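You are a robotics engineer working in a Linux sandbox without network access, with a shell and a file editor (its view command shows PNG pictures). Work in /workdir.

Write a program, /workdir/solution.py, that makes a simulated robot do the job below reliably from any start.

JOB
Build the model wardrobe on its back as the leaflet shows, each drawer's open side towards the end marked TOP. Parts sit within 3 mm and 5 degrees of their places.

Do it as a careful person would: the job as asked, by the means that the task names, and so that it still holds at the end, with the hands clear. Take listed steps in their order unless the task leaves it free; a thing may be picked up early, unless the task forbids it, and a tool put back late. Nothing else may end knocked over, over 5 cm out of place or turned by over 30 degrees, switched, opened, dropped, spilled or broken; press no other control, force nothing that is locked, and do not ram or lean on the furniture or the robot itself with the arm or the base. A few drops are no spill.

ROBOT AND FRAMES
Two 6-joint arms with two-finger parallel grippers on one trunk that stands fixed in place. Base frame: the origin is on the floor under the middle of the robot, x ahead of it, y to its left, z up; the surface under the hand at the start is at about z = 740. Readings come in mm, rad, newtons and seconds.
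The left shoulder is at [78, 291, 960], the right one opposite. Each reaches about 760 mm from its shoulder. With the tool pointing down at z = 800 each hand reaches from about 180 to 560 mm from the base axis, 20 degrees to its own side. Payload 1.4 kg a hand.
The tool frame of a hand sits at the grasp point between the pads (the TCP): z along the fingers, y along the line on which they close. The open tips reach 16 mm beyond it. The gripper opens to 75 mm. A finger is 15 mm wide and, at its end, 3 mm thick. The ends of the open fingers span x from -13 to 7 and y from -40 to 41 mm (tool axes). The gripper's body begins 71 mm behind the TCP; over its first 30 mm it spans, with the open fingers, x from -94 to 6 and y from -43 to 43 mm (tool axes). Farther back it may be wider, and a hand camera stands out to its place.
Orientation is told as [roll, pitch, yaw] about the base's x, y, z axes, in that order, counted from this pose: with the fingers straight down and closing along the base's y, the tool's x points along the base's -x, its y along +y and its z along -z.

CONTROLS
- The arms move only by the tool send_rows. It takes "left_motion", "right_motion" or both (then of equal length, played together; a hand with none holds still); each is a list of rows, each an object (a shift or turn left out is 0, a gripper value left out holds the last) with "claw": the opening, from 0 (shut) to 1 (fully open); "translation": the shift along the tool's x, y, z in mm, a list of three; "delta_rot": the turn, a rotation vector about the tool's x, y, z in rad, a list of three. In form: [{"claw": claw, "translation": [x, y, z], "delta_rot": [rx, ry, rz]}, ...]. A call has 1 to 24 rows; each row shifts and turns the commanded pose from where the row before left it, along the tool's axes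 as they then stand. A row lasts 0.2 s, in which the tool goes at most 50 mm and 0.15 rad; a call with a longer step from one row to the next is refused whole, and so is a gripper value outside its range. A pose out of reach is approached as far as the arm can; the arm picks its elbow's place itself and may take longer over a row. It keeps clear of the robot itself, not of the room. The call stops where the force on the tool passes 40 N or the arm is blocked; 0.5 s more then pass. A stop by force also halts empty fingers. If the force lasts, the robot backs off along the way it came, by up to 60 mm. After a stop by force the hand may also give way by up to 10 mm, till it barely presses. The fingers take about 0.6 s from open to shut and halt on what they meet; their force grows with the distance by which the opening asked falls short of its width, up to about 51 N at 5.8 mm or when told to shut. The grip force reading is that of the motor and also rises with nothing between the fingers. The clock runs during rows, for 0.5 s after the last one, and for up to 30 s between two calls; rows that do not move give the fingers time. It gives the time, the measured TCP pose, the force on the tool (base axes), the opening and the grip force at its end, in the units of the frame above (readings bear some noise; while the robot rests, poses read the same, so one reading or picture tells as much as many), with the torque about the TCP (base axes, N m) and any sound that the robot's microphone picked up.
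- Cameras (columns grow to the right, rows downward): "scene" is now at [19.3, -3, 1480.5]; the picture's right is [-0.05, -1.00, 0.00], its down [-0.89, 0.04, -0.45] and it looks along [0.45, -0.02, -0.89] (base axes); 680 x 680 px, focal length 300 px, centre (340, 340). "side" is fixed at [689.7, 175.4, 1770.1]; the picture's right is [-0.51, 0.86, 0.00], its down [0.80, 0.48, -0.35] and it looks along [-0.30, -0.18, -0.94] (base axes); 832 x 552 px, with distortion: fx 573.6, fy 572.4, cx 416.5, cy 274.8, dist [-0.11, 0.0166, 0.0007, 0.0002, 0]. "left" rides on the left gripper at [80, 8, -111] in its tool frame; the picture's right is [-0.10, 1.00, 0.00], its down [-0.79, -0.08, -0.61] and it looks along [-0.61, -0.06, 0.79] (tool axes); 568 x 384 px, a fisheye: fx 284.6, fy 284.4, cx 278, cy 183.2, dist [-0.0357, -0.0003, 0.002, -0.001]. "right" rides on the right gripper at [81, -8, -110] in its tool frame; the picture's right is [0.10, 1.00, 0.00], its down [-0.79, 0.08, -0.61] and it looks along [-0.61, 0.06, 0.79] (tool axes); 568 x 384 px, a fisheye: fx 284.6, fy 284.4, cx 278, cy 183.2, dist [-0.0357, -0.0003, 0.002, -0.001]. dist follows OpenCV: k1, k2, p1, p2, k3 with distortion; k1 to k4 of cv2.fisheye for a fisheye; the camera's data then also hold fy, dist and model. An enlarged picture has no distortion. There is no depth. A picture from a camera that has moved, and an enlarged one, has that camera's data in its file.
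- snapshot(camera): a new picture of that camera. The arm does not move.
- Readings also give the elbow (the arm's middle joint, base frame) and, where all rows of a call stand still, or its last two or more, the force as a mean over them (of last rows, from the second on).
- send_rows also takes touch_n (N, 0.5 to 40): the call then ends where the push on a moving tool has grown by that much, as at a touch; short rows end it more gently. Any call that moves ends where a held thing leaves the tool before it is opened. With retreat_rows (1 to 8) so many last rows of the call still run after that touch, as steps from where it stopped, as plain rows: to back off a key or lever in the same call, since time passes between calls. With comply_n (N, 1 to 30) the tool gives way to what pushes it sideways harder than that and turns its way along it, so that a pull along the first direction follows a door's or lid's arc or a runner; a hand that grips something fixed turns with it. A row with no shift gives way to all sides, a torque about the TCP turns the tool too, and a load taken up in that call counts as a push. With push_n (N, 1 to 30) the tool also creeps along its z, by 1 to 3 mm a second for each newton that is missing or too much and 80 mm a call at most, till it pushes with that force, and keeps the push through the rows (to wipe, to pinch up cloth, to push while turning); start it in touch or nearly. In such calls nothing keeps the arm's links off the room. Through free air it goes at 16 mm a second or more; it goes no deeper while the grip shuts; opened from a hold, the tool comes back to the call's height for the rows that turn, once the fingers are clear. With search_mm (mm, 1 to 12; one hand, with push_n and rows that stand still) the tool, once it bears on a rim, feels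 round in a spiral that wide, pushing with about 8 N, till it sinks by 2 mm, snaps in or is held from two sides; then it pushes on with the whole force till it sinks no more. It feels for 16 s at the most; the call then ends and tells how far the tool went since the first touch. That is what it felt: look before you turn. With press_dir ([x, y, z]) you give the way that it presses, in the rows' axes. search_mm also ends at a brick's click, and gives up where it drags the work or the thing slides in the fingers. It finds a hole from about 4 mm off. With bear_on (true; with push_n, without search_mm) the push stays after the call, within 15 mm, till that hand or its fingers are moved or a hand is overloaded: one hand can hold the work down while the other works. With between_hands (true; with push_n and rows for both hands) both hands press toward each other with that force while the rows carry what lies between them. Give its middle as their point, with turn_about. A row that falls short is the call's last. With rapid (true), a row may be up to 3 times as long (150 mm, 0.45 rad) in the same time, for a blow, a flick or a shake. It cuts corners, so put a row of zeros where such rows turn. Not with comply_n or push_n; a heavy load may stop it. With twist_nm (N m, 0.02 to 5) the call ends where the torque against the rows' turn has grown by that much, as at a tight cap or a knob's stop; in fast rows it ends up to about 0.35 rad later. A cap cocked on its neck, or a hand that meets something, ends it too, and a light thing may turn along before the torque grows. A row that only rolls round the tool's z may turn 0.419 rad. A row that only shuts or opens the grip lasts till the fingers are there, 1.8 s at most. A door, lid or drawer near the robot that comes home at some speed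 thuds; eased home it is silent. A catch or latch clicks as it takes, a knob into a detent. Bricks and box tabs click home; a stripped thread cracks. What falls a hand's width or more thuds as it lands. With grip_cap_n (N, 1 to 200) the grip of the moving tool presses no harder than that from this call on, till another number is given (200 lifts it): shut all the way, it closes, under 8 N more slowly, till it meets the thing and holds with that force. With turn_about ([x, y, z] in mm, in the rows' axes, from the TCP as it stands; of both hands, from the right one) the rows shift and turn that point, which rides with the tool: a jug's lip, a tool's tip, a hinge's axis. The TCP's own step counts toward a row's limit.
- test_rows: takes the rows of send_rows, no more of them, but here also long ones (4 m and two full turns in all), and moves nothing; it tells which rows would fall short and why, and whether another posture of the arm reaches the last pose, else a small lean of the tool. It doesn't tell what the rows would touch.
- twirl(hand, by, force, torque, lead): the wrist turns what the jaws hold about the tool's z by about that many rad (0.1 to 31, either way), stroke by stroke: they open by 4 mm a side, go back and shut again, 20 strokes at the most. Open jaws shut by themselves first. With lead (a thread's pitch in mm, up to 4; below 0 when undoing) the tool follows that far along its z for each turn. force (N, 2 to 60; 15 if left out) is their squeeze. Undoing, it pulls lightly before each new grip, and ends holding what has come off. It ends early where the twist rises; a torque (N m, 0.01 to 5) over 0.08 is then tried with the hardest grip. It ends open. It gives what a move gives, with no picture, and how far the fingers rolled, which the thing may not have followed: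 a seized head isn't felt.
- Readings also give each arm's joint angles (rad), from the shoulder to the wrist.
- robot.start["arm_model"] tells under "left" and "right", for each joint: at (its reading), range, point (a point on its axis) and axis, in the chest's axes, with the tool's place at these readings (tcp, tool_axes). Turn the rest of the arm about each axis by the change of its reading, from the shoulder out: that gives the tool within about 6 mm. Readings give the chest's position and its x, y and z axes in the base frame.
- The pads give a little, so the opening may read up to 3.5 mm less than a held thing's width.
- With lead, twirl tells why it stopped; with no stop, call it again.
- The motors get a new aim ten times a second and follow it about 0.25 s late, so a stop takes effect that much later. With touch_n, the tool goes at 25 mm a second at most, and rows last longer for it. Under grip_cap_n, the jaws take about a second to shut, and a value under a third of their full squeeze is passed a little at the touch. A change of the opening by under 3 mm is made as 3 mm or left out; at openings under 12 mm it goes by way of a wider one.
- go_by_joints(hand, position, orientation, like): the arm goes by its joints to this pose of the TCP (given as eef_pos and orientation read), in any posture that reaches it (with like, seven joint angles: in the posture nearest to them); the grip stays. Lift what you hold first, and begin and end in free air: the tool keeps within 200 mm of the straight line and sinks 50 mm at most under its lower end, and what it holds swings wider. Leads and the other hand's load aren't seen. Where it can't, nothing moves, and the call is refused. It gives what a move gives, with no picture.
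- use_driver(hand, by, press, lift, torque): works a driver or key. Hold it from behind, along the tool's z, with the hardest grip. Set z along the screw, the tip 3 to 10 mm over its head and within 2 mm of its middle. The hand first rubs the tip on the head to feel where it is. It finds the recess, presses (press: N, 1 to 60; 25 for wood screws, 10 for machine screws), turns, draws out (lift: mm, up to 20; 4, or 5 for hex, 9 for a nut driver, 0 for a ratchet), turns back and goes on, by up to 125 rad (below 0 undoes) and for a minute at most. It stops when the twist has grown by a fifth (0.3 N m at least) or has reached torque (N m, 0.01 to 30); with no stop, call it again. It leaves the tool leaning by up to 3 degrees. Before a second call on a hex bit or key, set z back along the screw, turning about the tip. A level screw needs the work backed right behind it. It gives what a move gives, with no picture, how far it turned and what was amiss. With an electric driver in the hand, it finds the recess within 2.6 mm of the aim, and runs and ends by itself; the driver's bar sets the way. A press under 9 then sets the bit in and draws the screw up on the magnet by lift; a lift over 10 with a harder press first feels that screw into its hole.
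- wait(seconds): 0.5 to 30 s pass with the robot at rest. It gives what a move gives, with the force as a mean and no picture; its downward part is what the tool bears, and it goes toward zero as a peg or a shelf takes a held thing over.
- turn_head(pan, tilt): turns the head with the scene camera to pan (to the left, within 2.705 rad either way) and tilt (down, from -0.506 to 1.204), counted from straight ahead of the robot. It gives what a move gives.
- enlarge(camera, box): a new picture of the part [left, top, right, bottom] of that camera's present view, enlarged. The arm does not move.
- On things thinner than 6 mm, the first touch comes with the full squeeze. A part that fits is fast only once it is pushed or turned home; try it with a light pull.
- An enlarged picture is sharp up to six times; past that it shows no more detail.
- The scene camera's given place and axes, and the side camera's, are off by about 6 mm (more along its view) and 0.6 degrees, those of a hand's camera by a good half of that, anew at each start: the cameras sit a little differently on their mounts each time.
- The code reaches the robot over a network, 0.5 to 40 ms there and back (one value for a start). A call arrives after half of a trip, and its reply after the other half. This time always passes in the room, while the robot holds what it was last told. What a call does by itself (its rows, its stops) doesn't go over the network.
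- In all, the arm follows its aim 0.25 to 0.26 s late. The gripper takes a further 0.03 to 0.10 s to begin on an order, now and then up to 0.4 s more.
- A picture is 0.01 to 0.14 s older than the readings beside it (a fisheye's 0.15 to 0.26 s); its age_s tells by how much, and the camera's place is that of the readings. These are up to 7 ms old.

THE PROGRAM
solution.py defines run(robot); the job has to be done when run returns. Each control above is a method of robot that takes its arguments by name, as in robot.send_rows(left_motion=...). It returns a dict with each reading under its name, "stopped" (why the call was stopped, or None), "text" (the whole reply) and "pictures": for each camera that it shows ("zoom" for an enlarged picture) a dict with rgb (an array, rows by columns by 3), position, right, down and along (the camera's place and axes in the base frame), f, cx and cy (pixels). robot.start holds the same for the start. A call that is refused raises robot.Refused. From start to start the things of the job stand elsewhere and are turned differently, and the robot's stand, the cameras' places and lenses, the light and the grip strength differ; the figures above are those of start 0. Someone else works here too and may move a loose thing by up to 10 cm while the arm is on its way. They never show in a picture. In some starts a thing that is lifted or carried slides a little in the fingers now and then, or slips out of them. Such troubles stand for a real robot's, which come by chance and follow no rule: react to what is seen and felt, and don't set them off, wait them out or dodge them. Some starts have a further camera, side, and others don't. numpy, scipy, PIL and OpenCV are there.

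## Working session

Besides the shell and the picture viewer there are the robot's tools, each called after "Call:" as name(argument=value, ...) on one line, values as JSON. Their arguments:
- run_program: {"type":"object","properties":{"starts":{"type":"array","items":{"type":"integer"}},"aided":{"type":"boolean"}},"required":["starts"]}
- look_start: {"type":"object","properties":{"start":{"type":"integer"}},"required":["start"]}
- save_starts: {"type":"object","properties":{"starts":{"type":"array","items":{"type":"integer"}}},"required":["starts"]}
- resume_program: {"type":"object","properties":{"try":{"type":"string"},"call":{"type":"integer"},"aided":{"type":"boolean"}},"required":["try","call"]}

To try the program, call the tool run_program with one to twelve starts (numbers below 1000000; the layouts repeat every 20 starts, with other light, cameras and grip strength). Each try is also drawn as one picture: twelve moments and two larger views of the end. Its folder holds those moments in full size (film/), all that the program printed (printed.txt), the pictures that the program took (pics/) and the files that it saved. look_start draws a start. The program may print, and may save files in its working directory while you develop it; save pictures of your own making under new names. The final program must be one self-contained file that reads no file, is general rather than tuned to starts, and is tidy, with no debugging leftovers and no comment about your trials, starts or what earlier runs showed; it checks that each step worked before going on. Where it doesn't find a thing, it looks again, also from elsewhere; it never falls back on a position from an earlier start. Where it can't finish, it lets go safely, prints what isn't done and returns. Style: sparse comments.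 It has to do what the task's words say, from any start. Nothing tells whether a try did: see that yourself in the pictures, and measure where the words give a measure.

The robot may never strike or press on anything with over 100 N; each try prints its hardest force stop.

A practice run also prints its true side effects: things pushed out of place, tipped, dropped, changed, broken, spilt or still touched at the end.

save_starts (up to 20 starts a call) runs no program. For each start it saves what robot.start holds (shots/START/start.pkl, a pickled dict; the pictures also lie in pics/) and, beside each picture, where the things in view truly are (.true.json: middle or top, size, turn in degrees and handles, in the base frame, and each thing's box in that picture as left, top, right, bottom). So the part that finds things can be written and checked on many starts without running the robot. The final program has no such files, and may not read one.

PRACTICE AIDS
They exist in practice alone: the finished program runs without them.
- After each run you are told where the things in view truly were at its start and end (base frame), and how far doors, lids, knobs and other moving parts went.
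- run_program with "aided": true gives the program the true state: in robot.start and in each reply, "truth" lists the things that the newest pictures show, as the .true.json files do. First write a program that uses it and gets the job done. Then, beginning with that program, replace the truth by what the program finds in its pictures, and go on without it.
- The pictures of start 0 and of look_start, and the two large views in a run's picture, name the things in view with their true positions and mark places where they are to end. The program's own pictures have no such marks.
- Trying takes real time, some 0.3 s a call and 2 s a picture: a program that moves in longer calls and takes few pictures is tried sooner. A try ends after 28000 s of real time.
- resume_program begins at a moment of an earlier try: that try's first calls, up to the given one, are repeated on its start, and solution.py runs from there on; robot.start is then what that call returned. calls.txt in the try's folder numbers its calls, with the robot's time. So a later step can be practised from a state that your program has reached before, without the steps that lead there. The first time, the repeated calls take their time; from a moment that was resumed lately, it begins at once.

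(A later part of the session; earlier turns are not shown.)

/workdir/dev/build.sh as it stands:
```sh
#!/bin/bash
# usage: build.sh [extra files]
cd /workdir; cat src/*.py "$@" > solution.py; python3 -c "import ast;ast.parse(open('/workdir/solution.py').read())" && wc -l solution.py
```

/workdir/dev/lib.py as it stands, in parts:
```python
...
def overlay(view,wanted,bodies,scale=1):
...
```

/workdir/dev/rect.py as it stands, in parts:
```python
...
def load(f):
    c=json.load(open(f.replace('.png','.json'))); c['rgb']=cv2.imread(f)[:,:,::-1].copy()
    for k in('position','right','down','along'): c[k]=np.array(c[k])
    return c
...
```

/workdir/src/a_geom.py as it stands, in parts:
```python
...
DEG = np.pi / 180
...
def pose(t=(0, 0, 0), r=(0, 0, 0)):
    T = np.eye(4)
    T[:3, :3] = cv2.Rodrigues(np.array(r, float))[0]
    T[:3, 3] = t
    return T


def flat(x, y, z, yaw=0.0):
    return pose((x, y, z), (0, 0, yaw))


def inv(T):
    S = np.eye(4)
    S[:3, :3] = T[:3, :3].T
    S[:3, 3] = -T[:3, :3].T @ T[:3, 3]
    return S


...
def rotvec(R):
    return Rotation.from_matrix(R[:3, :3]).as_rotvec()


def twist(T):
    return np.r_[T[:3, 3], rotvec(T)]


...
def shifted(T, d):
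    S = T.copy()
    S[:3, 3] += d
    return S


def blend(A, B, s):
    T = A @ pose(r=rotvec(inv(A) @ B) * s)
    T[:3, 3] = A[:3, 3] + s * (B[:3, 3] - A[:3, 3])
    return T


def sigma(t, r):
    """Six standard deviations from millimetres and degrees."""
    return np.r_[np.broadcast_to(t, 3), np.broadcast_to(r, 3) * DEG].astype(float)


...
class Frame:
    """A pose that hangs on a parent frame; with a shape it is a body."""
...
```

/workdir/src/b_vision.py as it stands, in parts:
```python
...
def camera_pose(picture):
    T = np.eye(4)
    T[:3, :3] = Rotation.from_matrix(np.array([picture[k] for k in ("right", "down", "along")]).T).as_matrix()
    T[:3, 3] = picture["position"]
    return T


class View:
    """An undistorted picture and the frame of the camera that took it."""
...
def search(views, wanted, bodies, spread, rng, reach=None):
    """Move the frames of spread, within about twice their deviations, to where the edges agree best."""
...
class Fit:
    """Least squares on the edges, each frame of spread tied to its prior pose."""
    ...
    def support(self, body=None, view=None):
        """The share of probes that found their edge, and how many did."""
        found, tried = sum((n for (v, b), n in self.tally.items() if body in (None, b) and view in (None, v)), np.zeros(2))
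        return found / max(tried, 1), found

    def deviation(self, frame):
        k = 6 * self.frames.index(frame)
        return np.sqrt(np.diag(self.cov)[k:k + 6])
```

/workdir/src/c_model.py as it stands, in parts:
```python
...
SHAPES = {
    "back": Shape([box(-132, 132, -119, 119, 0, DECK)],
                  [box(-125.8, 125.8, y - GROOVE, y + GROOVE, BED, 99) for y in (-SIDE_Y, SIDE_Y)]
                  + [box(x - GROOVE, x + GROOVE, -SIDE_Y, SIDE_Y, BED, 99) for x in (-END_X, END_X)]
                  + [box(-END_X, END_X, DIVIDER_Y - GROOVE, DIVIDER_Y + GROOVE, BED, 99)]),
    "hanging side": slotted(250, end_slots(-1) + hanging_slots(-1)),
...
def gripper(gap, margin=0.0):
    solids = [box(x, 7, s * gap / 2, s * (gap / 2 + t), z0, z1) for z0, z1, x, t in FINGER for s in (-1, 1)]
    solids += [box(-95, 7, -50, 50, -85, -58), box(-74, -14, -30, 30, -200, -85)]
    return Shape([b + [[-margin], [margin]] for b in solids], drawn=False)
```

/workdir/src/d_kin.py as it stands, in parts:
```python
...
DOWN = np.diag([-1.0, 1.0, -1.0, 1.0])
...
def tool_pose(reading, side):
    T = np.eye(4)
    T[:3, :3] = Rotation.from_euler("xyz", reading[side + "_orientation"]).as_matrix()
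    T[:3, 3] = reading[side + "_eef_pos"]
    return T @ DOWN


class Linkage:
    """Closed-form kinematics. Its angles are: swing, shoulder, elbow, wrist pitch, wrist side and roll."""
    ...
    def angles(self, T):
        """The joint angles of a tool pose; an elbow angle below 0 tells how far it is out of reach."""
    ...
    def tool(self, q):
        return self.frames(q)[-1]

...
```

View /workdir/start0/pics/000_scene.png

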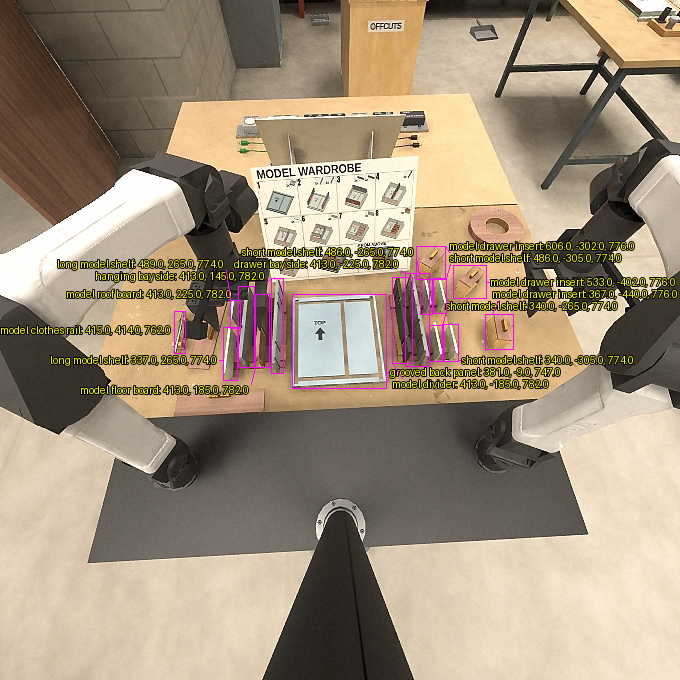

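```bash
cd /workdir && cat dev/geo3.py dev/geo2.py; ls runs/008_start0 runs/008_start0/pics | head -40; ls pics shots/0 shots/0/pics; head -20 runs/008_start0/calls.txt | cut -c1-300
```

```text
exec(open('/workdir/dev/lib.py').read()); exec(open('/workdir/dev/planes.py').read())
B,cam,views,groups=pickle.load(open('/tmp/geo2.pkl','rb'))
truth=[(381,-9,740,0),(413,145,748,0),(413,-225,748,0),(413,185,748,0),(413,225,748,0),(413,-185,748,0),(337,265,748,0),(489,265,748,0)]+[(x,y,748,0) for x in(340,486) for y in(-265,-305)]+[(415,414,758,0),(367,-440,740,172),(606,-302,740,-42),(533,-402,740,132),(418,344,740,-6),(218,286,740,90),(413,205,740,0),(413,-245,740,0),(415,414,740,0)]
prior={b:flat(*t[:3],t[3]*DEG) for b,t in zip(B,truth)}
spread={b:sigma((.3,.15,.03),(.05,.01,.1)) for b in B}
for i in(0,13,14,15): spread[B[i]]=sigma((.4,.4,.03),(.01,.01,.5))
for i in(16,17): spread[B[i]]=sigma((5,5,.03),(.01,.01,3))
for i in(18,19,20): spread[B[i]]=sigma((.01,.01,.01),(.01,.01,.01))
spread[B[12]]=sigma((.4,.4,1),(.01,.1,.5))
spread[cam]=sigma(6,1); prior[cam]=cam.local.copy(); extra={}
for hand,vs in groups:
    spread[hand]=sigma(5,2); prior[hand]=hand.local.copy(); views=views+vs
    for v in vs: extra[v]=[hand]
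shapes=list({b.shape:1 for b in B if b.name!='rail'})
planefit(views,B,extra,spread,prior,[s for s in shapes if s in [b.shape for b in B[13:]]],widths=(8,6,5,4,3),ps=3)
off,sd=planefit(views,B,extra,spread,prior,shapes,widths=(3,2,2,1.5,1,1,.8),ps=2)
report(B,shapes,off,sd)
for b in B: print(b.name,twist(b.local)*[1,1,1,57.3,57.3,57.3])
montage([overlay(groups[g][1][k],B,B+[groups[g][0]]) for g,k in((4,0),(5,0),(6,0),(10,0),(11,2),(12,2))],3,'/tmp/o.png',500)
exec(open('/workdir/dev/lib.py').read())
rng=np.random.default_rng(0)
def mk(n,x,y,z,yaw=0): return Frame(flat(x,y,z,yaw*DEG),None,SHAPES[n],n)
B=[mk('back',381,-9,740),mk('hanging side',413,145,748),mk('drawer side',413,-225,748),mk('floor',413,185,748),mk('roof',413,225,748),mk('divider',413,-185,748),
 mk('long shelf',337,265,748),mk('long shelf',489,265,748)]+[mk('short shelf',x,y,748) for x in(340,486) for y in(-265,-305)]+[mk('rail',415,414,758),
 mk('drawer',367,-440,740,172),mk('drawer',606,-302,740,-42),mk('drawer',533,-402,740,132),mk('door',418,344,740,-6),mk('door',218,286,740,90),
 mk('left rack',413,205,740),mk('right rack',413,-245,740),mk('stand',415,414,740)]
R='/workdir/runs/005_start0/pics/'
pics=[loadpic(R+f'{n:03d}_zoom.png') for n in range(5,17)]
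cam=Frame(camera_pose(pics[0])); T0=cam.local.copy()
views=[View(p,cam) for p in pics]
search([views[i] for i in (1,3,6,8,10)],B[:12],B,{cam:sigma(6,0.6)},rng)
f=Fit(views,B[:12],B,{cam:sigma(6,0.6)})
for b in B[16:18]: search(views,[b],B,{b:sigma((3,3,.1),(.1,.1,2))},rng)
f=Fit(views,B,B,{cam:sigma(6,0.6)}|{b:sigma((.5,.5,.1),(.2,.1,.5)) for b in B})
fs=sorted(glob.glob('/workdir/runs/006_start0/pics/*zoom.png'))
MOUNT={}
st=pickle.load(open('/workdir/shots/0/start.pkl','rb'))
for h in('left','right'):
    T=np.eye(4);T[:3,:3]=Rotation.from_euler('xyz',st[h+'_orientation']).as_matrix()@np.diag([-1.,1,-1]);T[:3,3]=st[h+'_eef_pos']
    MOUNT[h]=inv(T)@camera_pose(st['pictures'][h])
groups=[];ims=[]
for g in range(13):
    ps=[loadpic(x) for x in fs[4*g:4*g+4]]; h='left' if g<7 else 'right'
    hand=Frame(camera_pose(ps[0])@inv(MOUNT[h]),None,gripper(75,3)); c=Frame(MOUNT[h],hand); T1=hand.local.copy()
    vs=[View(p,c) for p in ps]
    p=ps[0]; small=View(dict(p,rgb=cv2.resize(p['rgb'],None,fx=.5,fy=.5,interpolation=cv2.INTER_AREA),f=p['f']/2,cx=p['cx']/2,cy=p['cy']/2),c)
    t=time.time()
    search([small],B,B+[hand],{hand:sigma(5,2.5)},rng)
    search(vs[:1],B,B+[hand],{hand:sigma(2,0.7)},rng)
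    f=Fit(vs,B,B+[hand],{hand:sigma(5,2.5)})
    d=np.r_[hand.local[:3,3]-T1[:3,3],rotvec(hand.local@inv(T1))/DEG]
    print(g,h,np.round(f.support(),2),d,round(time.time()-t,2)); groups.append((hand,vs)); ims.append(overlay(vs[0],B,B+[hand]))
montage(ims,5,'/tmp/o.png',320)
pickle.dump((B,cam,views,groups),open('/tmp/geo2.pkl','wb'))
runs/008_start0:
calls.txt
film
film.png
log.pkl
pics
printed.txt
solution.py

runs/008_start0/pics:
000_left.json
000_left.png
000_right.json
000_right.png
000_scene.json
000_scene.png
000_side.json
000_side.png
002_zoom.json
002_zoom.png
004_zoom.json
004_zoom.png
006_zoom.json
006_zoom.png
008_zoom.json
008_zoom.png
011_zoom.json
011_zoom.png
013_zoom.json
013_zoom.png
015_zoom.json
015_zoom.png
017_zoom.json
017_zoom.png
019_zoom.json
019_zoom.png
021_zoom.json
021_zoom.png
023_zoom.json
023_zoom.png
pics:

shots/0:
pics
start.pkl

shots/0/pics:
000_left.json
000_left.png
000_left.true.json
000_right.json
000_right.png
000_right.true.json
000_scene.json
000_scene.png
000_scene.true.json
000_side.json
000_side.png
000_side.true.json
1 2.4 s send_rows
2 2.4 s enlarge
3 3.1 s send_rows
4 3.1 s enlarge
5 3.9 s send_rows
6 3.9 s enlarge
7 4.6 s send_rows
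8 4.6 s enlarge
9 5.4 s send_rows
10 5.4 s enlarge
11 6.1 s send_rows
12 6.1 s enlarge
13 6.9 s send_rows
14 6.9 s enlarge
15 7.6 s send_rows
16 7.6 s enlarge
17 8.4 s send_rows
18 8.4 s enlarge
19 9.1 s send_rows
20 9.1 s enlarge
```

```bash
cd /workdir && cat > dev/an1.py <<'EOF'
exec(open('/workdir/dev/lib.py').read())
import matplotlib; matplotlib.use('Agg'); import matplotlib.pyplot as plt
rng=np.random.default_rng(0)
for run,shot,pan in (('008_start0',0,(381,-9,0.47)),('008_start21',1,(439,-18,-3))):
    log=pickle.load(open(f'/workdir/runs/{run}/log.pkl','rb'))
    st=pickle.load(open(f'/workdir/shots/{shot}/start.pkl','rb'))
    K=Linkage(st,'left')
    back=Frame(flat(pan[0],pan[1],740,pan[2]*DEG),None,SHAPES['back'],'back')
    out=[];corr=None
    for tag,cmd,r,p in log:
        T=tool_pose(r,'left'); row=[tag,cmd,T,None,r]
        if p is not None:
            mount=inv(T)@camera_pose(p)
            hand=Frame(T.copy() if corr is None else corr@T,None,gripper(75,3)); c=Frame(mount,hand)
            v=View(p,c)
            if corr is None:
                small=View(dict(p,rgb=cv2.resize(p['rgb'],None,fx=.5,fy=.5,interpolation=cv2.INTER_AREA),f=p['f']/2,cx=p['cx']/2,cy=p['cy']/2),c)
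                search([small],[back],[back,hand],{hand:sigma(5,2.5)},rng)
            search([v],[back],[back,hand],{hand:sigma(2,0.7)},rng)
            f=Fit([v],[back],[back,hand],{hand:sigma(5,2.5)})
            if corr is None: corr=hand.local@inv(T); print(f.support(),f.deviation(hand)*[1,1,1,57,57,57]); cv2.imwrite(f'/tmp/o{shot}.png',overlay(v,[back],[back,hand]))
            row[3]=hand.local.copy(); row.append(f.support()[0])
        out.append(row)
    pickle.dump((out,K.__dict__),open(f'/tmp/an1_{shot}.pkl','wb'))
EOF
python3 -c "import matplotlib; print(matplotlib.__version__)"; sed -i '/^import matplotlib/d' dev/an1.py; time python3 dev/an1.py
```

```text
(np.float64(1.0), np.float64(323.0)) [0.1  0.19 0.14 0.09 0.05 0.02]
(np.float64(0.9174603174603174), np.float64(289.0)) [0.17 0.17 0.14 0.07 0.1  0.02]Traceback (most recent call last):
  File "<string>", line 1, in <module>
    import matplotlib; print(matplotlib.__version__)
    ^^^^^^^^^^^^^^^^^
ModuleNotFoundError: No module named 'matplotlib'

real	0m12.243s
user	0m22.942s
sys	0m0.898s
```

```bash
cd /workdir && cat >> dev/lib.py <<'EOF'
def plot(series,path,cols=2,w=700,h=220):
    """series: list of (title,[y or (x,y) arrays])"""
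    rows=-(-len(series)//cols); W=np.full((rows*h,cols*w,3),255,np.uint8); C=[(200,0,0),(0,150,0),(0,0,220),(0,140,200),(150,0,150),(100,100,100)]
    for i,(title,ys) in enumerate(series):
        ys=[(np.array(y[0],float),np.array(y[1],float)) if isinstance(y,tuple) else (np.arange(len(y)),np.array(y,float)) for y in ys]
        x0,x1=min(np.nanmin(x) for x,y in ys),max(np.nanmax(x) for x,y in ys); y0,y1=min(np.nanmin(y) for x,y in ys),max(np.nanmax(y) for x,y in ys)
        ox,oy=(i%cols)*w,(i//cols)*h
        cv2.rectangle(W,(ox+50,oy+18),(ox+w-8,oy+h-16),(180,180,180))
        for k,(x,y) in enumerate(ys):
            ok=np.isfinite(y); P=np.c_[ox+50+(x[ok]-x0)/(x1-x0+1e-9)*(w-58),oy+h-16-(y[ok]-y0)/(y1-y0+1e-9)*(h-34)].astype(np.int32)
            cv2.polylines(W,[P],False,C[k%6],1,cv2.LINE_AA)
            for p in P: cv2.circle(W,tuple(p),2,C[k%6],-1)
        for t,p in((title,(ox+55,oy+13)),(f'{y1:.3g}',(ox+2,oy+26)),(f'{y0:.3g}',(ox+2,oy+h-16)),(f'{x0:.3g}',(ox+50,oy+h-3)),(f'{x1:.3g}',(ox+w-45,oy+h-3))): cv2.putText(W,t,p,0,0.42,(0,0,0),1,cv2.LINE_AA)
    cv2.imwrite(path,W)
EOF
cat > dev/an2.py <<'EOF'
exec(open('/workdir/dev/lib.py').read())
for shot in (0,1):
    out,kd=pickle.load(open(f'/tmp/an1_{shot}.pkl','rb')); K=Linkage.__new__(Linkage); K.__dict__=kd
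    qc=np.array([K.angles(o[1]) for o in out]); qr=np.array([K.angles(o[2]) for o in out])
    has=np.array([o[3] is not None for o in out])
    qv=np.array([K.angles(o[3]) if o[3] is not None else np.full(6,np.nan) for o in out])
    qv-=np.nanmean(qv-qr,0)
    S=[(f'joint {j} cmd(blue) read(green) vision(red) mrad',[1e3*(q[:,j]-qc[0,j]) for q in(qc,qr,qv)]) for j in range(6)]
    d=np.array([np.r_[o[3][:3,3]-o[2][:3,3],rotvec(o[3]@inv(o[2]))/DEG] if o[3] is not None else np.full(6,np.nan) for o in out])
    print(np.nanmean(d,0),np.nanstd(d,0)); d-=np.nanmean(d,0)
    S+=[('true-read xyz',list(d[:,:3].T)),('true-read rot deg',list(d[:,3:].T))]
    e=np.array([np.r_[o[2][:3,3]-o[1][:3,3],rotvec(o[2]@inv(o[1]))/DEG] for o in out])
    F=np.array([o[4]['left_ft_force'] for o in out])
    S+=[('read-cmd xyz',list(e[:,:3].T)),('force',list(F.T))]
    plot(S,f'/tmp/p{shot}.png')
    dd=[i for i,o in enumerate(out) if o[0]=='dither']
    print('dither read-cmd',e[dd].mean(0),e[dd].std(0)); print(e[dd])
EOF
python3 dev/an2.py
```

```text
[ 4.38 16.76 -1.49  3.29  2.93 -0.54] [0.66 0.61 0.61 0.12 0.1  0.13]
dither read-cmd [-0.92  1.11  0.1   0.18  0.12  0.18] [0.53 1.08 0.71 0.12 0.14 0.08]
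[[-1.1   2.   -0.7   0.29  0.39  0.13]
 [-0.4   1.8  -0.9   0.29  0.28  0.13]
 [-0.5  -1.7   0.8   0.23 -0.01  0.36]
 [-0.1   0.1   0.9  -0.06 -0.18  0.23]
 [-1.2   1.6   0.2   0.11  0.16  0.35]
 [-0.6   1.1  -0.7   0.23  0.1   0.13]
 [-1.7   1.3  -0.4   0.17  0.22  0.13]
 [-0.7   0.5   1.    0.   -0.01  0.11]
 [-1.4   2.2   1.2   0.17  0.1   0.13]
 [-1.3   2.3   0.3   0.23  0.1   0.13]
 [-0.3   0.5  -0.4   0.06  0.05  0.18]
 [-1.7   1.6  -0.1   0.4   0.22  0.14]]
[-1.9   0.35  0.42  0.82  0.07  2.88] [0.65 0.57 0.32 0.1  0.09 0.13]
dither read-cmd [-0.86  1.37 -0.31  0.21  0.12  0.03] [0.89 0.76 1.25 0.14 0.19 0.06]
[[ 0.2   0.8  -0.4   0.11  0.1   0.01]
 [-1.6   2.2  -2.9   0.4   0.39  0.03]
 [-0.8   1.7  -1.2   0.4   0.33  0.14]
 [-0.1   0.7   0.6   0.   -0.01  0.11]
 [-1.    2.5   0.    0.29  0.22  0.02]
 [ 0.3   0.3   0.8   0.11 -0.07  0.01]
 [-1.    0.6   0.1   0.17  0.1   0.01]
 [-0.9   1.1   1.6   0.11 -0.18  0.01]
 [-0.8   1.2  -1.5   0.29  0.1   0.02]
 [ 0.2   1.    0.9   0.   -0.18  0.11]
 [-2.4   2.8  -1.8   0.4   0.22  0.03]
 [-2.4   1.6   0.1   0.29  0.39 -0.1 ]]
```

View /tmp/p0.png

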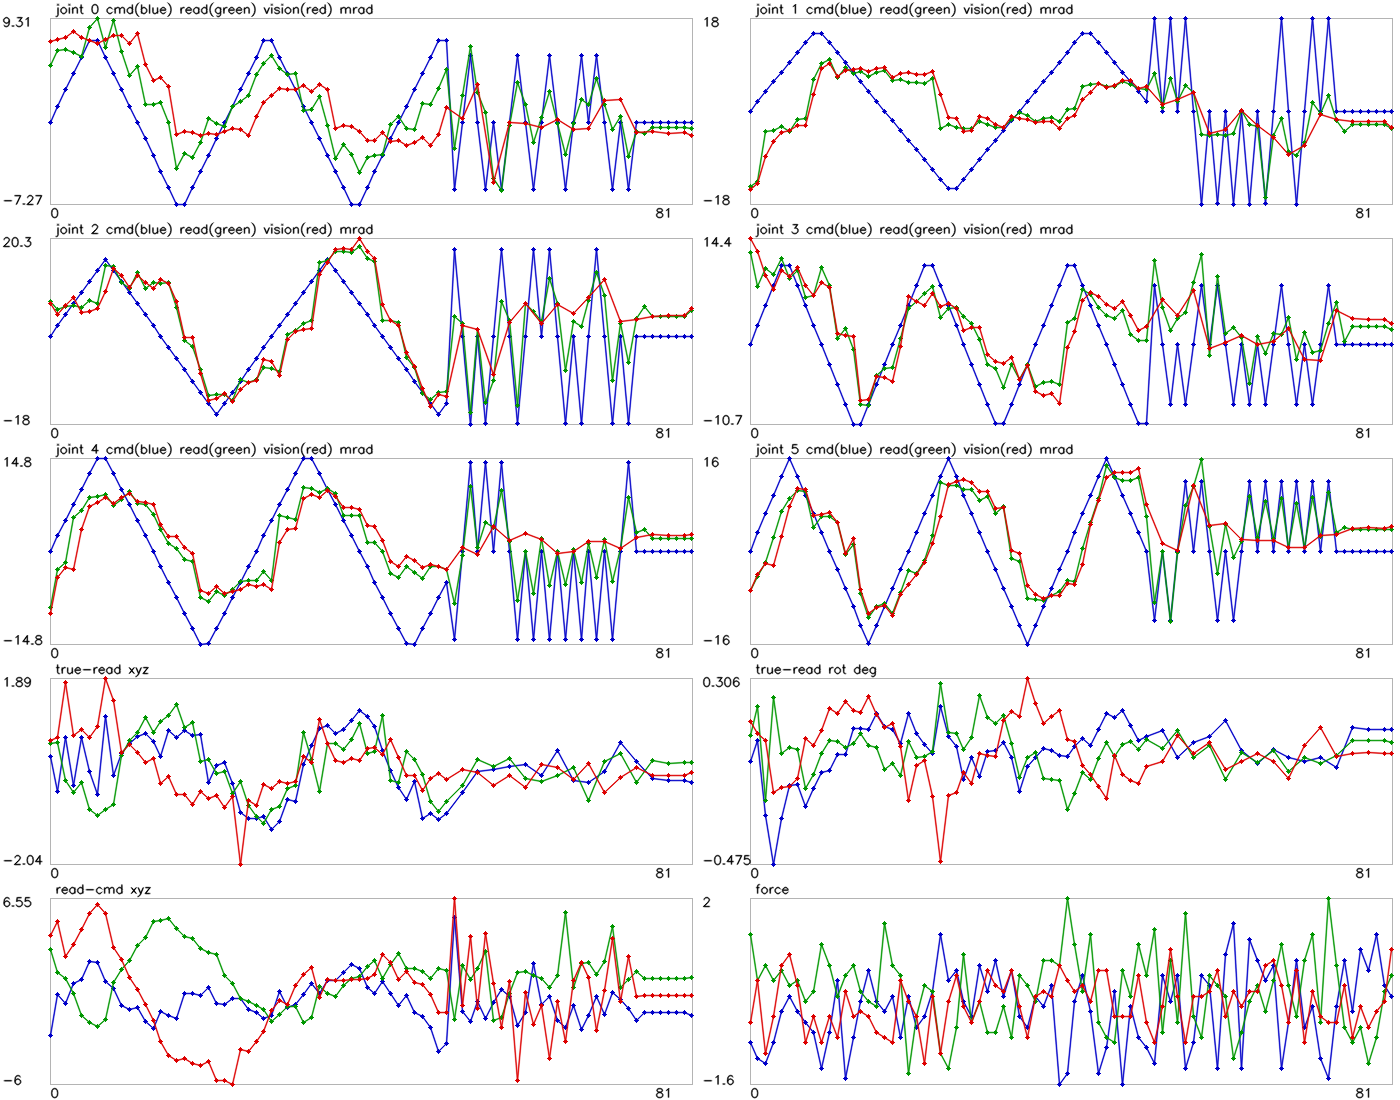

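View /tmp/p1.png

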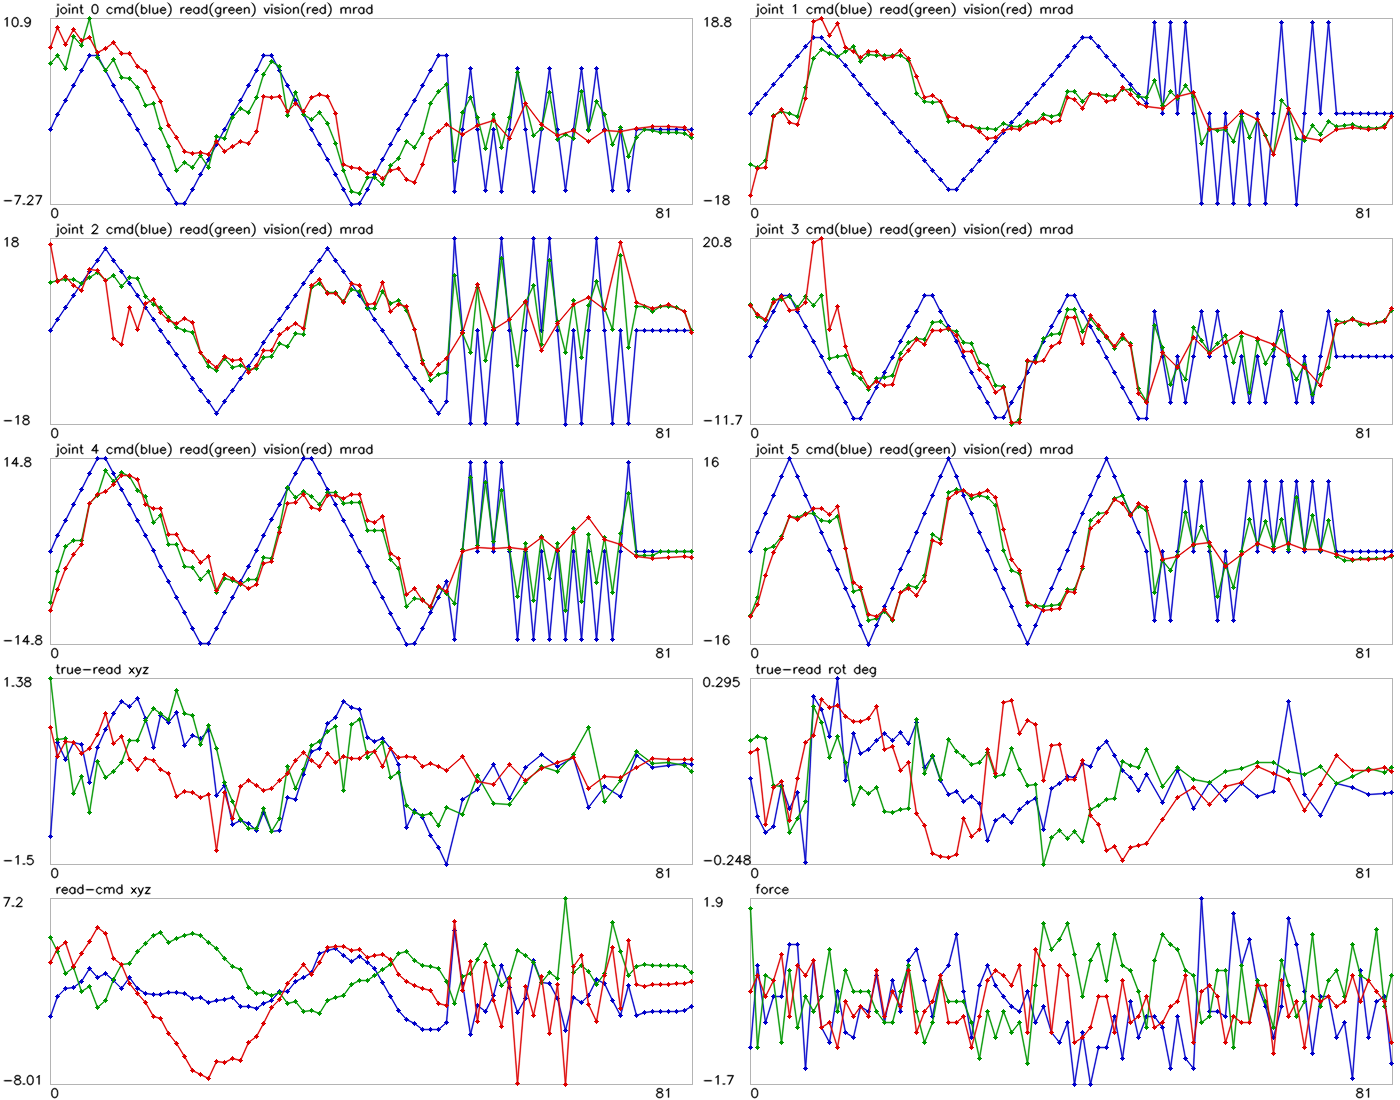

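```bash
cd /workdir && cat > dev/exp2.py <<'EOF'

import pickle
class A0:
    def __init__(s,robot,h):
        s.robot=robot;s.h=h;s.r=robot.start;s.cmd=tool_pose(s.r,h);s.K=Linkage(s.r,h)
    def rows(s,Ts,claw=None,**kw):
        rows=[]
        for T in Ts:
            d=twist(inv(s.cmd)@T); rows.append({'translation':d[:3].tolist(),'delta_rot':d[3:].tolist()}); s.cmd=T
            if claw is not None: rows[-1]['claw']=claw
        for i in range(0,len(rows),24): s.r=s.robot.send_rows(**{s.h+'_motion':rows[i:i+24]},**kw)
        return s.r
    def go(s,T,extra=0,step=30,**kw):
        n=int(max(np.linalg.norm(T[:3,3]-s.cmd[:3,3])/step,np.linalg.norm(rotvec(inv(s.cmd)@T))/0.1))+1
        return s.rows([blend(s.cmd,T,(i+1)/n) for i in range(n)]+[T]*extra,**kw)
def run(robot):
    rng=np.random.default_rng(1)
    L=A0(robot,'left'); T0=flat(360,40,860)@pose(r=(0,-4*DEG,0))@DOWN; L.go(T0,2)
    log=[]
    def rec(tag): log.append((tag,L.cmd.copy(),{k:v for k,v in L.r.items() if k!='pictures'}))
    pre=np.array([.012,0,0,0,-.025,.02])
    def P(T,h,a): return L.K.tool(L.K.angles(shifted(T,[0,0,h]))+a*pre)
    pats={'P1':lambda T:[P(T,20,0),P(T,20,0),P(T,15,0),P(T,10,0),P(T,5,0),T],
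          'P2':lambda T:[P(T,20,1),P(T,20,1),P(T,15,.5),P(T,10,0),P(T,5,0),T],
          'P3':lambda T:[P(T,25,1),P(T,25,1),P(T,12,.5),T],
          'P4':lambda T:[P(T,20,1),P(T,20,1)]+[P(T,20*s,s) for s in np.linspace(1,0,11)[1:]]}
    for name,pat in pats.items():
        for i in range(12): L.rows(pat(T0)); rec(name+'fix')
        for i in range(16):
            T=shifted(T0,np.r_[rng.normal(size=2)*1.0,0])@pose(r=(0,0,rng.normal()*.003))
            L.rows(pat(T)); rec(name+'rnd')
    for i in range(24): L.rows([shifted(L.cmd,[0,0,-1.])]); rec('creep')
    pickle.dump(log,open('log.pkl','wb'))
    T=flat(350,40,790)@DOWN; L.go(T,3,claw=0)
    r=L.go(shifted(T,[0,0,-40]),step=4,touch_n=8); print(r['text'])
    r=robot.send_rows(left_motion=[{'translation':[0,0,0]}]*5+[{'translation':[5,0,0]}]*14,push_n=14); print(r['text'])
    r=robot.send_rows(left_motion=[{'translation':[0,0,-20]}]*5); print(r['text'])
EOF
dev/build.sh dev/exp2.py; python3 - <<'EOF'
import json
for s in range(20):
    t=json.load(open(f'/workdir/shots/{s}/pics/000_scene.true.json'))
    if s==0: print(str(t)[:700])
EOF
```

```text
572 solution.py
{'time_s': 0.0, 'things': [{'name': 'grooved back panel', 'centre': [381.0, -9.0, 747.0], 'size': [238.0, 264.0, 15.0], 'yaw': -90.0, 'tilt': 0, 'foot_top_z': [740.0, 755.0], 'box': [292, 294, 386, 388]}, {'name': 'hanging bay side', 'centre': [413.0, 145.0, 782.0], 'size': [9.0, 250.0, 68.0], 'yaw': -90.0, 'tilt': 0, 'foot_top_z': [748.0, 816.0], 'box': [271, 278, 283, 373]}, {'name': 'drawer bay side', 'centre': [413.0, -225.0, 782.0], 'size': [9.0, 250.0, 68.0], 'yaw': -90.0, 'tilt': 0, 'foot_top_z': [748.0, 816.0], 'box': [405, 273, 429, 366]}, {'name': 'model floor board', 'centre': [413.0, 185.0, 782.0], 'size': [9.0, 211.0, 68.0], 'yaw': -90.0, 'tilt':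 0, 'foot_top_z': [748.0, 816.0],
```

Call:
run_program(starts=[0,21])

```text
start 0: the program ran to its end; ended at 246 s after 141 calls; force stops 0; side effects: none; picture: runs/009_start0/film.png
truly, at the start (base frame, mm): grooved back panel middle [381.0, -9.0, 747.0], turned -90.0 degrees; hanging bay side middle [413.0, 145.0, 782.0], turned -90.0 degrees; drawer bay side middle [413.0, -225.0, 782.0], turned -90.0 degrees; model floor board middle [413.0, 185.0, 782.0], turned -90.0 degrees; model roof board middle [413.0, 225.0, 782.0], turned -90.0 degrees; model divider middle [413.0, -185.0, 782.0], turned -90.0 degrees; model clothes rail middle [415.0, 414.0, 762.0], turned -90.0 degrees; long model shelf middle [337.0, 265.0, 774.0], turned -90.0 degrees; long model shelf middle [489.0, 265.0, 774.0], turned -90.0 degrees; short model shelf middle [340.0, -265.0, 774.0], turned -90.0 degrees; short model shelf middle [486.0, -265.0, 774.0], turned -90.0 degrees; short model shelf middle [340.0, -305.0, 774.0], turned -90.0 degrees; short model shelf middle [486.0, -305.0, 774.0], turned -90.0 degrees; model drawer insert middle [367.0, -440.0, 776.0], turned 172.0 degrees; model drawer insert middle [606.0, -302.0, 776.0], turned -42.0 degrees; model drawer insert middle [533.0, -402.0, 776.0], turned 132.0 degrees
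truly, at the end (base frame, mm): grooved back panel middle [381.0, -9.0, 747.0], turned -90.0 degrees; hanging bay side middle [413.0, 145.0, 782.0], turned -90.0 degrees; drawer bay side middle [413.0, -225.0, 782.0], turned -90.0 degrees; model floor board middle [413.0, 185.0, 782.0], turned -90.0 degrees; model roof board middle [413.0, 225.0, 782.0], turned -90.0 degrees; model divider middle [413.0, -185.0, 782.0], turned -90.0 degrees; model clothes rail middle [415.0, 414.0, 762.0], turned -90.0 degrees; long model shelf middle [337.0, 265.0, 774.0], turned -90.0 degrees; long model shelf middle [489.0, 265.0, 774.0], turned -90.0 degrees; short model shelf middle [340.0, -265.0, 774.0], turned -90.0 degrees; short model shelf middle [486.0, -265.0, 774.0], turned -90.0 degrees; short model shelf middle [340.0, -305.0, 774.0], turned -90.0 degrees; short model shelf middle [486.0, -305.0, 774.0], turned -90.0 degrees; model drawer insert middle [367.0, -440.0, 776.0], turned 172.0 degrees; model drawer insert middle [606.0, -302.0, 776.0], turned -42.0 degrees; model drawer insert middle [533.0, -402.0, 776.0], turned 132.0 degrees
time: 240.1
left_eef_pos: [354.3, 42.5, 772.2]
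left_orientation: [0.005, -0.011, 0.011]
left_ft_force: [0.1, 0.8, 7.5]
left_ft_torque: [0.05, -0.06, 0.05]
left_finger_gap: 0.0
left_gripper_force: 37.4
left_joint angles: [0.654, 0.796, 0.0, 1.566, 0.775, 1.581, 0.663]
left_elbow: [224.8, 173.1, 1145.1]
right_eef_pos: [292.5, -419.1, 999.9]
right_orientation: [-0.002, -0.005, -0.004]
right_ft_force: [-0.1, 0.5, 0.9]
right_ft_torque: [-0.03, -0.01, 0.03]
right_finger_gap: 75.0
right_gripper_force: 0.2
right_joint angles: [-0.407, 0.106, 0.0, 1.634, 1.396, 1.571, -0.403]
right_elbow: [103.9, -319.0, 1222.1]
left joints allow a turn about the tool's z of: [2.793, -1.396]
chest position: [-0.1, -0.0, 960.0]
chest axes: [[1.0, 0.0, 0.0001], [0.0, 1.0, 0.0], [-0.0001, 0.0, 1.0]]
head pan, tilt: [-0.045, 1.107]
time: 244.4
left_eef_pos: [335.6, 30.5, 775.2]
left_orientation: [-0.05, -0.174, 0.033]
left_ft_force: [5.8, 2.8, 15.3]
left_ft_torque: [0.11, 0.0, -0.05]
left_finger_gap: 0.0
left_gripper_force: 37.6
left_joint angles: [0.733, 0.637, 0.0, 1.826, 0.518, 1.655, 0.754]
left_elbow: [192.0, 182.0, 1172.1]
right_eef_pos: [292.5, -419.1, 999.9]
right_orientation: [-0.002, -0.005, -0.004]
right_ft_force: [0.4, 0.7, 0.2]
right_ft_torque: [0.01, 0.01, 0.0]
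right_finger_gap: 75.0
right_gripper_force: 0.1
right_joint angles: [-0.407, 0.106, 0.0, 1.634, 1.396, 1.571, -0.403]
right_elbow: [103.9, -319.0, 1222.1]
left joints allow a turn about the tool's z of: [2.967, -1.222]
chest position: [0.0, -0.0, 960.0]
chest axes: [[1.0, 0.0, 0.0001], [0.0, 1.0, 0.0], [-0.0001, 0.0, 1.0]]
head pan, tilt: [-0.045, 1.107]
time: 245.9
left_eef_pos: [283.2, 47.0, 836.5]
left_orientation: [0.03, 0.007, 0.005]
left_ft_force: [-0.9, 0.1, -0.5]
left_ft_torque: [-0.01, -0.02, -0.04]
left_finger_gap: 0.0
left_gripper_force: 37.6
left_joint angles: [0.764, 0.51, 0.0, 1.77, 0.887, 1.588, 0.77]
left_elbow: [167.0, 197.1, 1189.9]
right_eef_pos: [292.5, -419.0, 999.9]
right_orientation: [-0.002, -0.005, -0.004]
right_ft_force: [-0.4, 0.3, 0.2]
right_ft_torque: [0.02, -0.01, 0.04]
right_finger_gap: 75.0
right_gripper_force: 0.0
right_joint angles: [-0.407, 0.106, 0.0, 1.634, 1.396, 1.571, -0.403]
right_elbow: [103.9, -319.0, 1222.1]
left joints allow a turn about the tool's z of: [2.967, -1.222]
chest position: [0.0, -0.0, 960.0]
chest axes: [[1.0, 0.0, 0.0], [0.0, 1.0, 0.0], [0.0, 0.0, 1.0]]
head pan, tilt: [-0.045, 1.107]

start 21: the program ran to its end; ended at 245 s after 141 calls; force stops 0; side effects: none; picture: runs/009_start21/film.png
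truly, at the start (base frame, mm): grooved back panel middle [439.0, -18.0, 747.0], turned -93.0 degrees; hanging bay side middle [463.0, 145.0, 782.0], turned -90.0 degrees; drawer bay side middle [463.0, -225.0, 782.0], turned -90.0 degrees; model floor board middle [463.0, 185.0, 782.0], turned -90.0 degrees; model roof board middle [463.0, 225.0, 782.0], turned -90.0 degrees; model divider middle [463.0, -185.0, 782.0], turned -90.0 degrees; model clothes rail middle [465.0, 414.0, 762.0], turned -90.0 degrees; long model shelf middle [387.0, 265.0, 774.0], turned -90.0 degrees; long model shelf middle [539.0, 265.0, 774.0], turned -90.0 degrees; short model shelf middle [390.0, -265.0, 774.0], turned -90.0 degrees; short model shelf middle [536.0, -265.0, 774.0], turned -90.0 degrees; short model shelf middle [390.0, -305.0, 774.0], turned -90.0 degrees; short model shelf middle [536.0, -305.0, 774.0], turned -90.0 degrees; model drawer insert middle [328.0, -390.0, 776.0], turned -14.0 degrees; model drawer insert middle [297.0, -496.0, 776.0], turned -133.0 degrees; model drawer insert middle [621.0, -510.0, 776.0], turned 111.0 degrees
truly, at the end (base frame, mm): grooved back panel middle [437.0, -18.0, 747.0], turned -93.0 degrees; hanging bay side middle [463.0, 145.0, 782.0], turned -90.0 degrees; drawer bay side middle [463.0, -225.0, 782.0], turned -90.0 degrees; model floor board middle [463.0, 185.0, 782.0], turned -90.0 degrees; model roof board middle [463.0, 225.0, 782.0], turned -90.0 degrees; model divider middle [463.0, -185.0, 782.0], turned -90.0 degrees; model clothes rail middle [465.0, 414.0, 762.0], turned -90.0 degrees; long model shelf middle [387.0, 265.0, 774.0], turned -90.0 degrees; long model shelf middle [539.0, 265.0, 774.0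], turned -90.0 degrees; short model shelf middle [390.0, -265.0, 774.0], turned -90.0 degrees; short model shelf middle [536.0, -265.0, 774.0], turned -90.0 degrees; short model shelf middle [390.0, -305.0, 774.0], turned -90.0 degrees; short model shelf middle [536.0, -305.0, 774.0], turned -90.0 degrees; model drawer insert middle [328.0, -390.0, 776.0], turned -14.0 degrees; model drawer insert middle [297.0, -496.0, 776.0], turned -133.0 degrees; model drawer insert middle [621.0, -510.0, 776.0], turned 111.0 degrees
time: 239.1
left_eef_pos: [354.4, 43.5, 771.7]
left_orientation: [0.007, -0.014, 0.012]
left_ft_force: [-1.3, 2.0, 8.1]
left_ft_torque: [0.02, 0.05, 0.01]
left_finger_gap: 0.0
left_gripper_force: 42.5
left_joint angles: [0.653, 0.792, 0.0, 1.573, 0.768, 1.585, 0.665]
left_elbow: [225.0, 173.8, 1144.9]
right_eef_pos: [287.5, -424.2, 956.7]
right_orientation: [-0.01, 0.002, -0.002]
right_ft_force: [0.5, 0.0, -0.2]
right_ft_torque: [-0.01, -0.03, -0.02]
right_finger_gap: 75.0
right_gripper_force: 0.1
right_joint angles: [-0.422, 0.103, 0.0, 1.81, 1.225, 1.581, -0.421]
right_elbow: [103.0, -319.0, 1223.0]
left joints allow a turn about the tool's z of: [2.793, -1.396]
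chest position: [-0.1, 0.0, 960.2]
chest axes: [[1.0, 0.0, 0.0001], [0.0, 1.0, 0.0], [-0.0001, 0.0, 1.0]]
head pan, tilt: [-0.112, 1.201]
time: 243.4
left_eef_pos: [335.4, 32.7, 772.3]
left_orientation: [-0.043, -0.18, 0.035]
left_ft_force: [5.8, 3.2, 14.4]
left_ft_torque: [0.05, -0.06, -0.06]
left_finger_gap: 0.0
left_gripper_force: 40.9
left_joint angles: [0.731, 0.639, 0.0, 1.834, 0.506, 1.663, 0.756]
left_elbow: [191.8, 180.8, 1172.0]
right_eef_pos: [287.5, -424.2, 956.7]
right_orientation: [-0.01, 0.002, -0.002]
right_ft_force: [0.1, -0.2, 0.1]
right_ft_torque: [0.04, -0.03, 0.02]
right_finger_gap: 75.0
right_gripper_force: 0.1
right_joint angles: [-0.422, 0.103, 0.0, 1.81, 1.225, 1.581, -0.421]
right_elbow: [103.0, -319.0, 1223.0]
left joints allow a turn about the tool's z of: [2.967, -1.222]
chest position: [-0.1, 0.0, 960.2]
chest axes: [[1.0, 0.0, 0.0001], [0.0, 1.0, 0.0], [-0.0001, 0.0, 1.0]]
head pan, tilt: [-0.112, 1.201]
time: 244.9
left_eef_pos: [281.8, 48.2, 835.3]
left_orientation: [0.028, 0.004, 0.005]
left_ft_force: [1.1, -0.6, -0.6]
left_ft_torque: [-0.01, -0.02, 0.0]
left_finger_gap: 0.0
left_gripper_force: 41.1
left_joint angles: [0.766, 0.504, 0.0, 1.784, 0.876, 1.588, 0.771]
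left_elbow: [166.0, 198.0, 1190.9]
right_eef_pos: [287.5, -424.1, 956.7]
right_orientation: [-0.01, 0.002, -0.002]
right_ft_force: [0.7, -0.1, -1.2]
right_ft_torque: [0.0, -0.02, -0.01]
right_finger_gap: 75.0
right_gripper_force: 0.1
right_joint angles: [-0.422, 0.103, 0.0, 1.81, 1.225, 1.581, -0.421]
right_elbow: [103.0, -319.0, 1223.0]
left joints allow a turn about the tool's z of: [2.967, -1.222]
chest position: [-0.0, 0.0, 960.2]
chest axes: [[1.0, 0.0, 0.0], [0.0, 1.0, 0.0], [0.0, 0.0, 1.0]]
head pan, tilt: [-0.112, 1.201]
```

```bash
cd /workdir && cat > dev/an3.py <<'EOF'
exec(open('/workdir/dev/lib.py').read())
for run in('009_start0','009_start21'):
    log=pickle.load(open(f'runs/{run}/log.pkl','rb'))
    tags=list(dict.fromkeys(l[0] for l in log))
    for t in tags:
        L=[l for l in log if l[0]==t][1:]
        e=np.array([np.r_[tool_pose(l[2],'left')[:3,3]-l[1][:3,3],rotvec(tool_pose(l[2],'left')@inv(l[1]))*1000] for l in L])
        a=np.arctan2(40-300,360-60); R=np.array([[np.cos(a),np.sin(a)],[-np.sin(a),np.cos(a)]])
        e[:,:2]=e[:,:2]@R.T; e[:,3:5]=e[:,3:5]@R.T
        print(run,t,'mean',e.mean(0),'sd',e.std(0))
        if t=='creep': print(e.T[:3])
EOF
python3 dev/an3.py
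```

```text
009_start0 P1fix mean [ 2.92  0.69  6.55 -3.99 -9.11 -2.1 ] sd [0.93 0.43 0.89 0.71 2.07 0.89]
009_start0 P1rnd mean [ 4.95  1.74  5.37 -3.58 -8.38  0.17] sd [0.84 0.78 1.91 0.43 4.67 1.89]
009_start0 P2fix mean [ 6.79  4.24  5.2  -4.61 -7.54  8.58] sd [0.9  0.47 1.03 2.37 2.76 2.16]
009_start0 P2rnd mean [ 7.31  3.76  5.16 -7.1  -7.08  6.13] sd [1.02 0.77 1.42 1.99 3.16 2.06]
009_start0 P3fix mean [ 7.81  4.28  5.12 -7.41 -5.86  4.98] sd [1.38 0.65 1.45 2.61 4.09 1.39]
009_start0 P3rnd mean [ 8.81  4.88  6.02 -8.19 -5.98  3.28] sd [0.83 0.79 1.73 2.1  5.16 1.94]
009_start0 P4fix mean [ 5.58  4.16  3.15 -8.23  3.91  6.49] sd [1.1  0.39 0.9  3.11 2.89 3.63]
009_start0 P4rnd mean [ 1.55  4.14  4.35 -1.92  4.98 13.13] sd [1.22 0.47 1.46 2.82 4.16 3.18]
009_start0 creep mean [ 0.32  4.21  7.46  0.72 -0.89 13.08] sd [0.41 0.26 0.64 0.73 1.92 1.39]
[[-0.53  0.36  0.51 -0.22  0.28  0.14  0.79  0.86  0.77  1.2  -0.14 -0.16  0.27  0.57  0.43  0.23  0.52  0.14 -0.16  0.69  0.57  0.39 -0.19]
 [ 4.78  4.36  4.49  4.12  4.16  4.17  4.33  4.4   4.05  4.16  4.33  4.05  4.01  4.28  4.29  4.51  4.63  4.17  4.05  3.98  4.28  3.72  3.62]
 [ 6.7   6.9   7.    6.3   7.1   8.    8.7   8.3   8.2   7.8   6.6   7.3   7.8   7.2   8.1   7.6   8.3   7.9   7.9   7.3   6.9   6.9   6.7 ]]
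009_start21 P1fix mean [  2.96   1.17   5.94  -4.31 -11.08   0.14] sd [0.84 0.3  0.51 0.65 1.87 0.95]
009_start21 P1rnd mean [ 4.98  2.3   5.01 -4.09 -8.39  2.34] sd [0.94 0.88 1.09 0.64 2.63 1.92]
009_start21 P2fix mean [  6.97   4.02   5.19  -4.87 -10.42   7.6 ] sd [0.71 0.28 0.85 1.35 1.89 2.  ]
009_start21 P2rnd mean [ 7.49  4.19  4.68 -6.54 -6.4   5.13] sd [0.71 0.53 1.64 2.26 3.93 2.53]
009_start21 P3fix mean [ 8.01  4.49  4.54 -7.05 -5.44  6.56] sd [0.82 0.38 1.36 1.37 3.08 1.56]
009_start21 P3rnd mean [ 8.46  4.39  4.73 -7.59 -5.45  3.07] sd [1.22 0.76 2.2  1.9  5.1  2.2 ]
009_start21 P4fix mean [ 5.53  4.25  2.44 -7.62  3.36  6.31] sd [0.92 0.29 1.04 2.95 2.06 2.25]
009_start21 P4rnd mean [ 2.19  4.4   4.65 -1.42  2.59 13.72] sd [1.37 0.55 1.49 2.65 3.64 3.46]
009_start21 creep mean [ 0.45  4.58  7.2   0.43 -1.08 15.83] sd [0.52 0.29 0.9  0.75 2.41 0.47]
[[-0.24  0.26 -0.2  -0.17 -0.38  0.54  0.53  1.02  1.23 -0.28 -0.42  0.47  0.85  0.82  0.72  0.62  0.92  0.79  0.35  0.3   1.15  1.22  0.21]
 [ 4.9   4.94  4.4   4.83  4.91  4.92  4.78  4.67  4.58  4.34  4.35  4.85  5.18  4.76  4.41  4.06  4.18  4.33  4.22  4.44  4.52  4.44  4.23]
 [ 4.9   5.5   6.1   6.    6.5   7.5   8.5   8.4   8.3   6.8   7.5   7.3   8.    7.4   7.3   7.3   7.4   8.1   7.8   7.4   7.    7.9   6.7 ]]
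```

```bash
cd /workdir && cat > dev/an3.py <<'EOF'
exec(open('/workdir/dev/lib.py').read())
S=[]
E=[]
for run in('009_start0','009_start21'):
    L=pickle.load(open(f'runs/{run}/log.pkl','rb'))
    E.append(np.array([np.r_[tool_pose(l[2],'left')[:3,3]-l[1][:3,3],rotvec(tool_pose(l[2],'left')@inv(l[1]))*1000] for l in L]))
plot([('xyzXYZ'[k],[e[:,k] for e in E]) for k in range(6)],'/tmp/p.png')
EOF
python3 dev/an3.py; head -c 1500 runs/009_start0/calls.txt | tail -5; ls runs/009_start0
```

```text
71 117.7 s send_rows
72 119.0 s send_rows
73 120.3 s send_rows
74 121.7 s send_rows
75 123.0 s send_rcalls.txt
film
film.png
log.pkl
pics
printed.txt
solution.py
```

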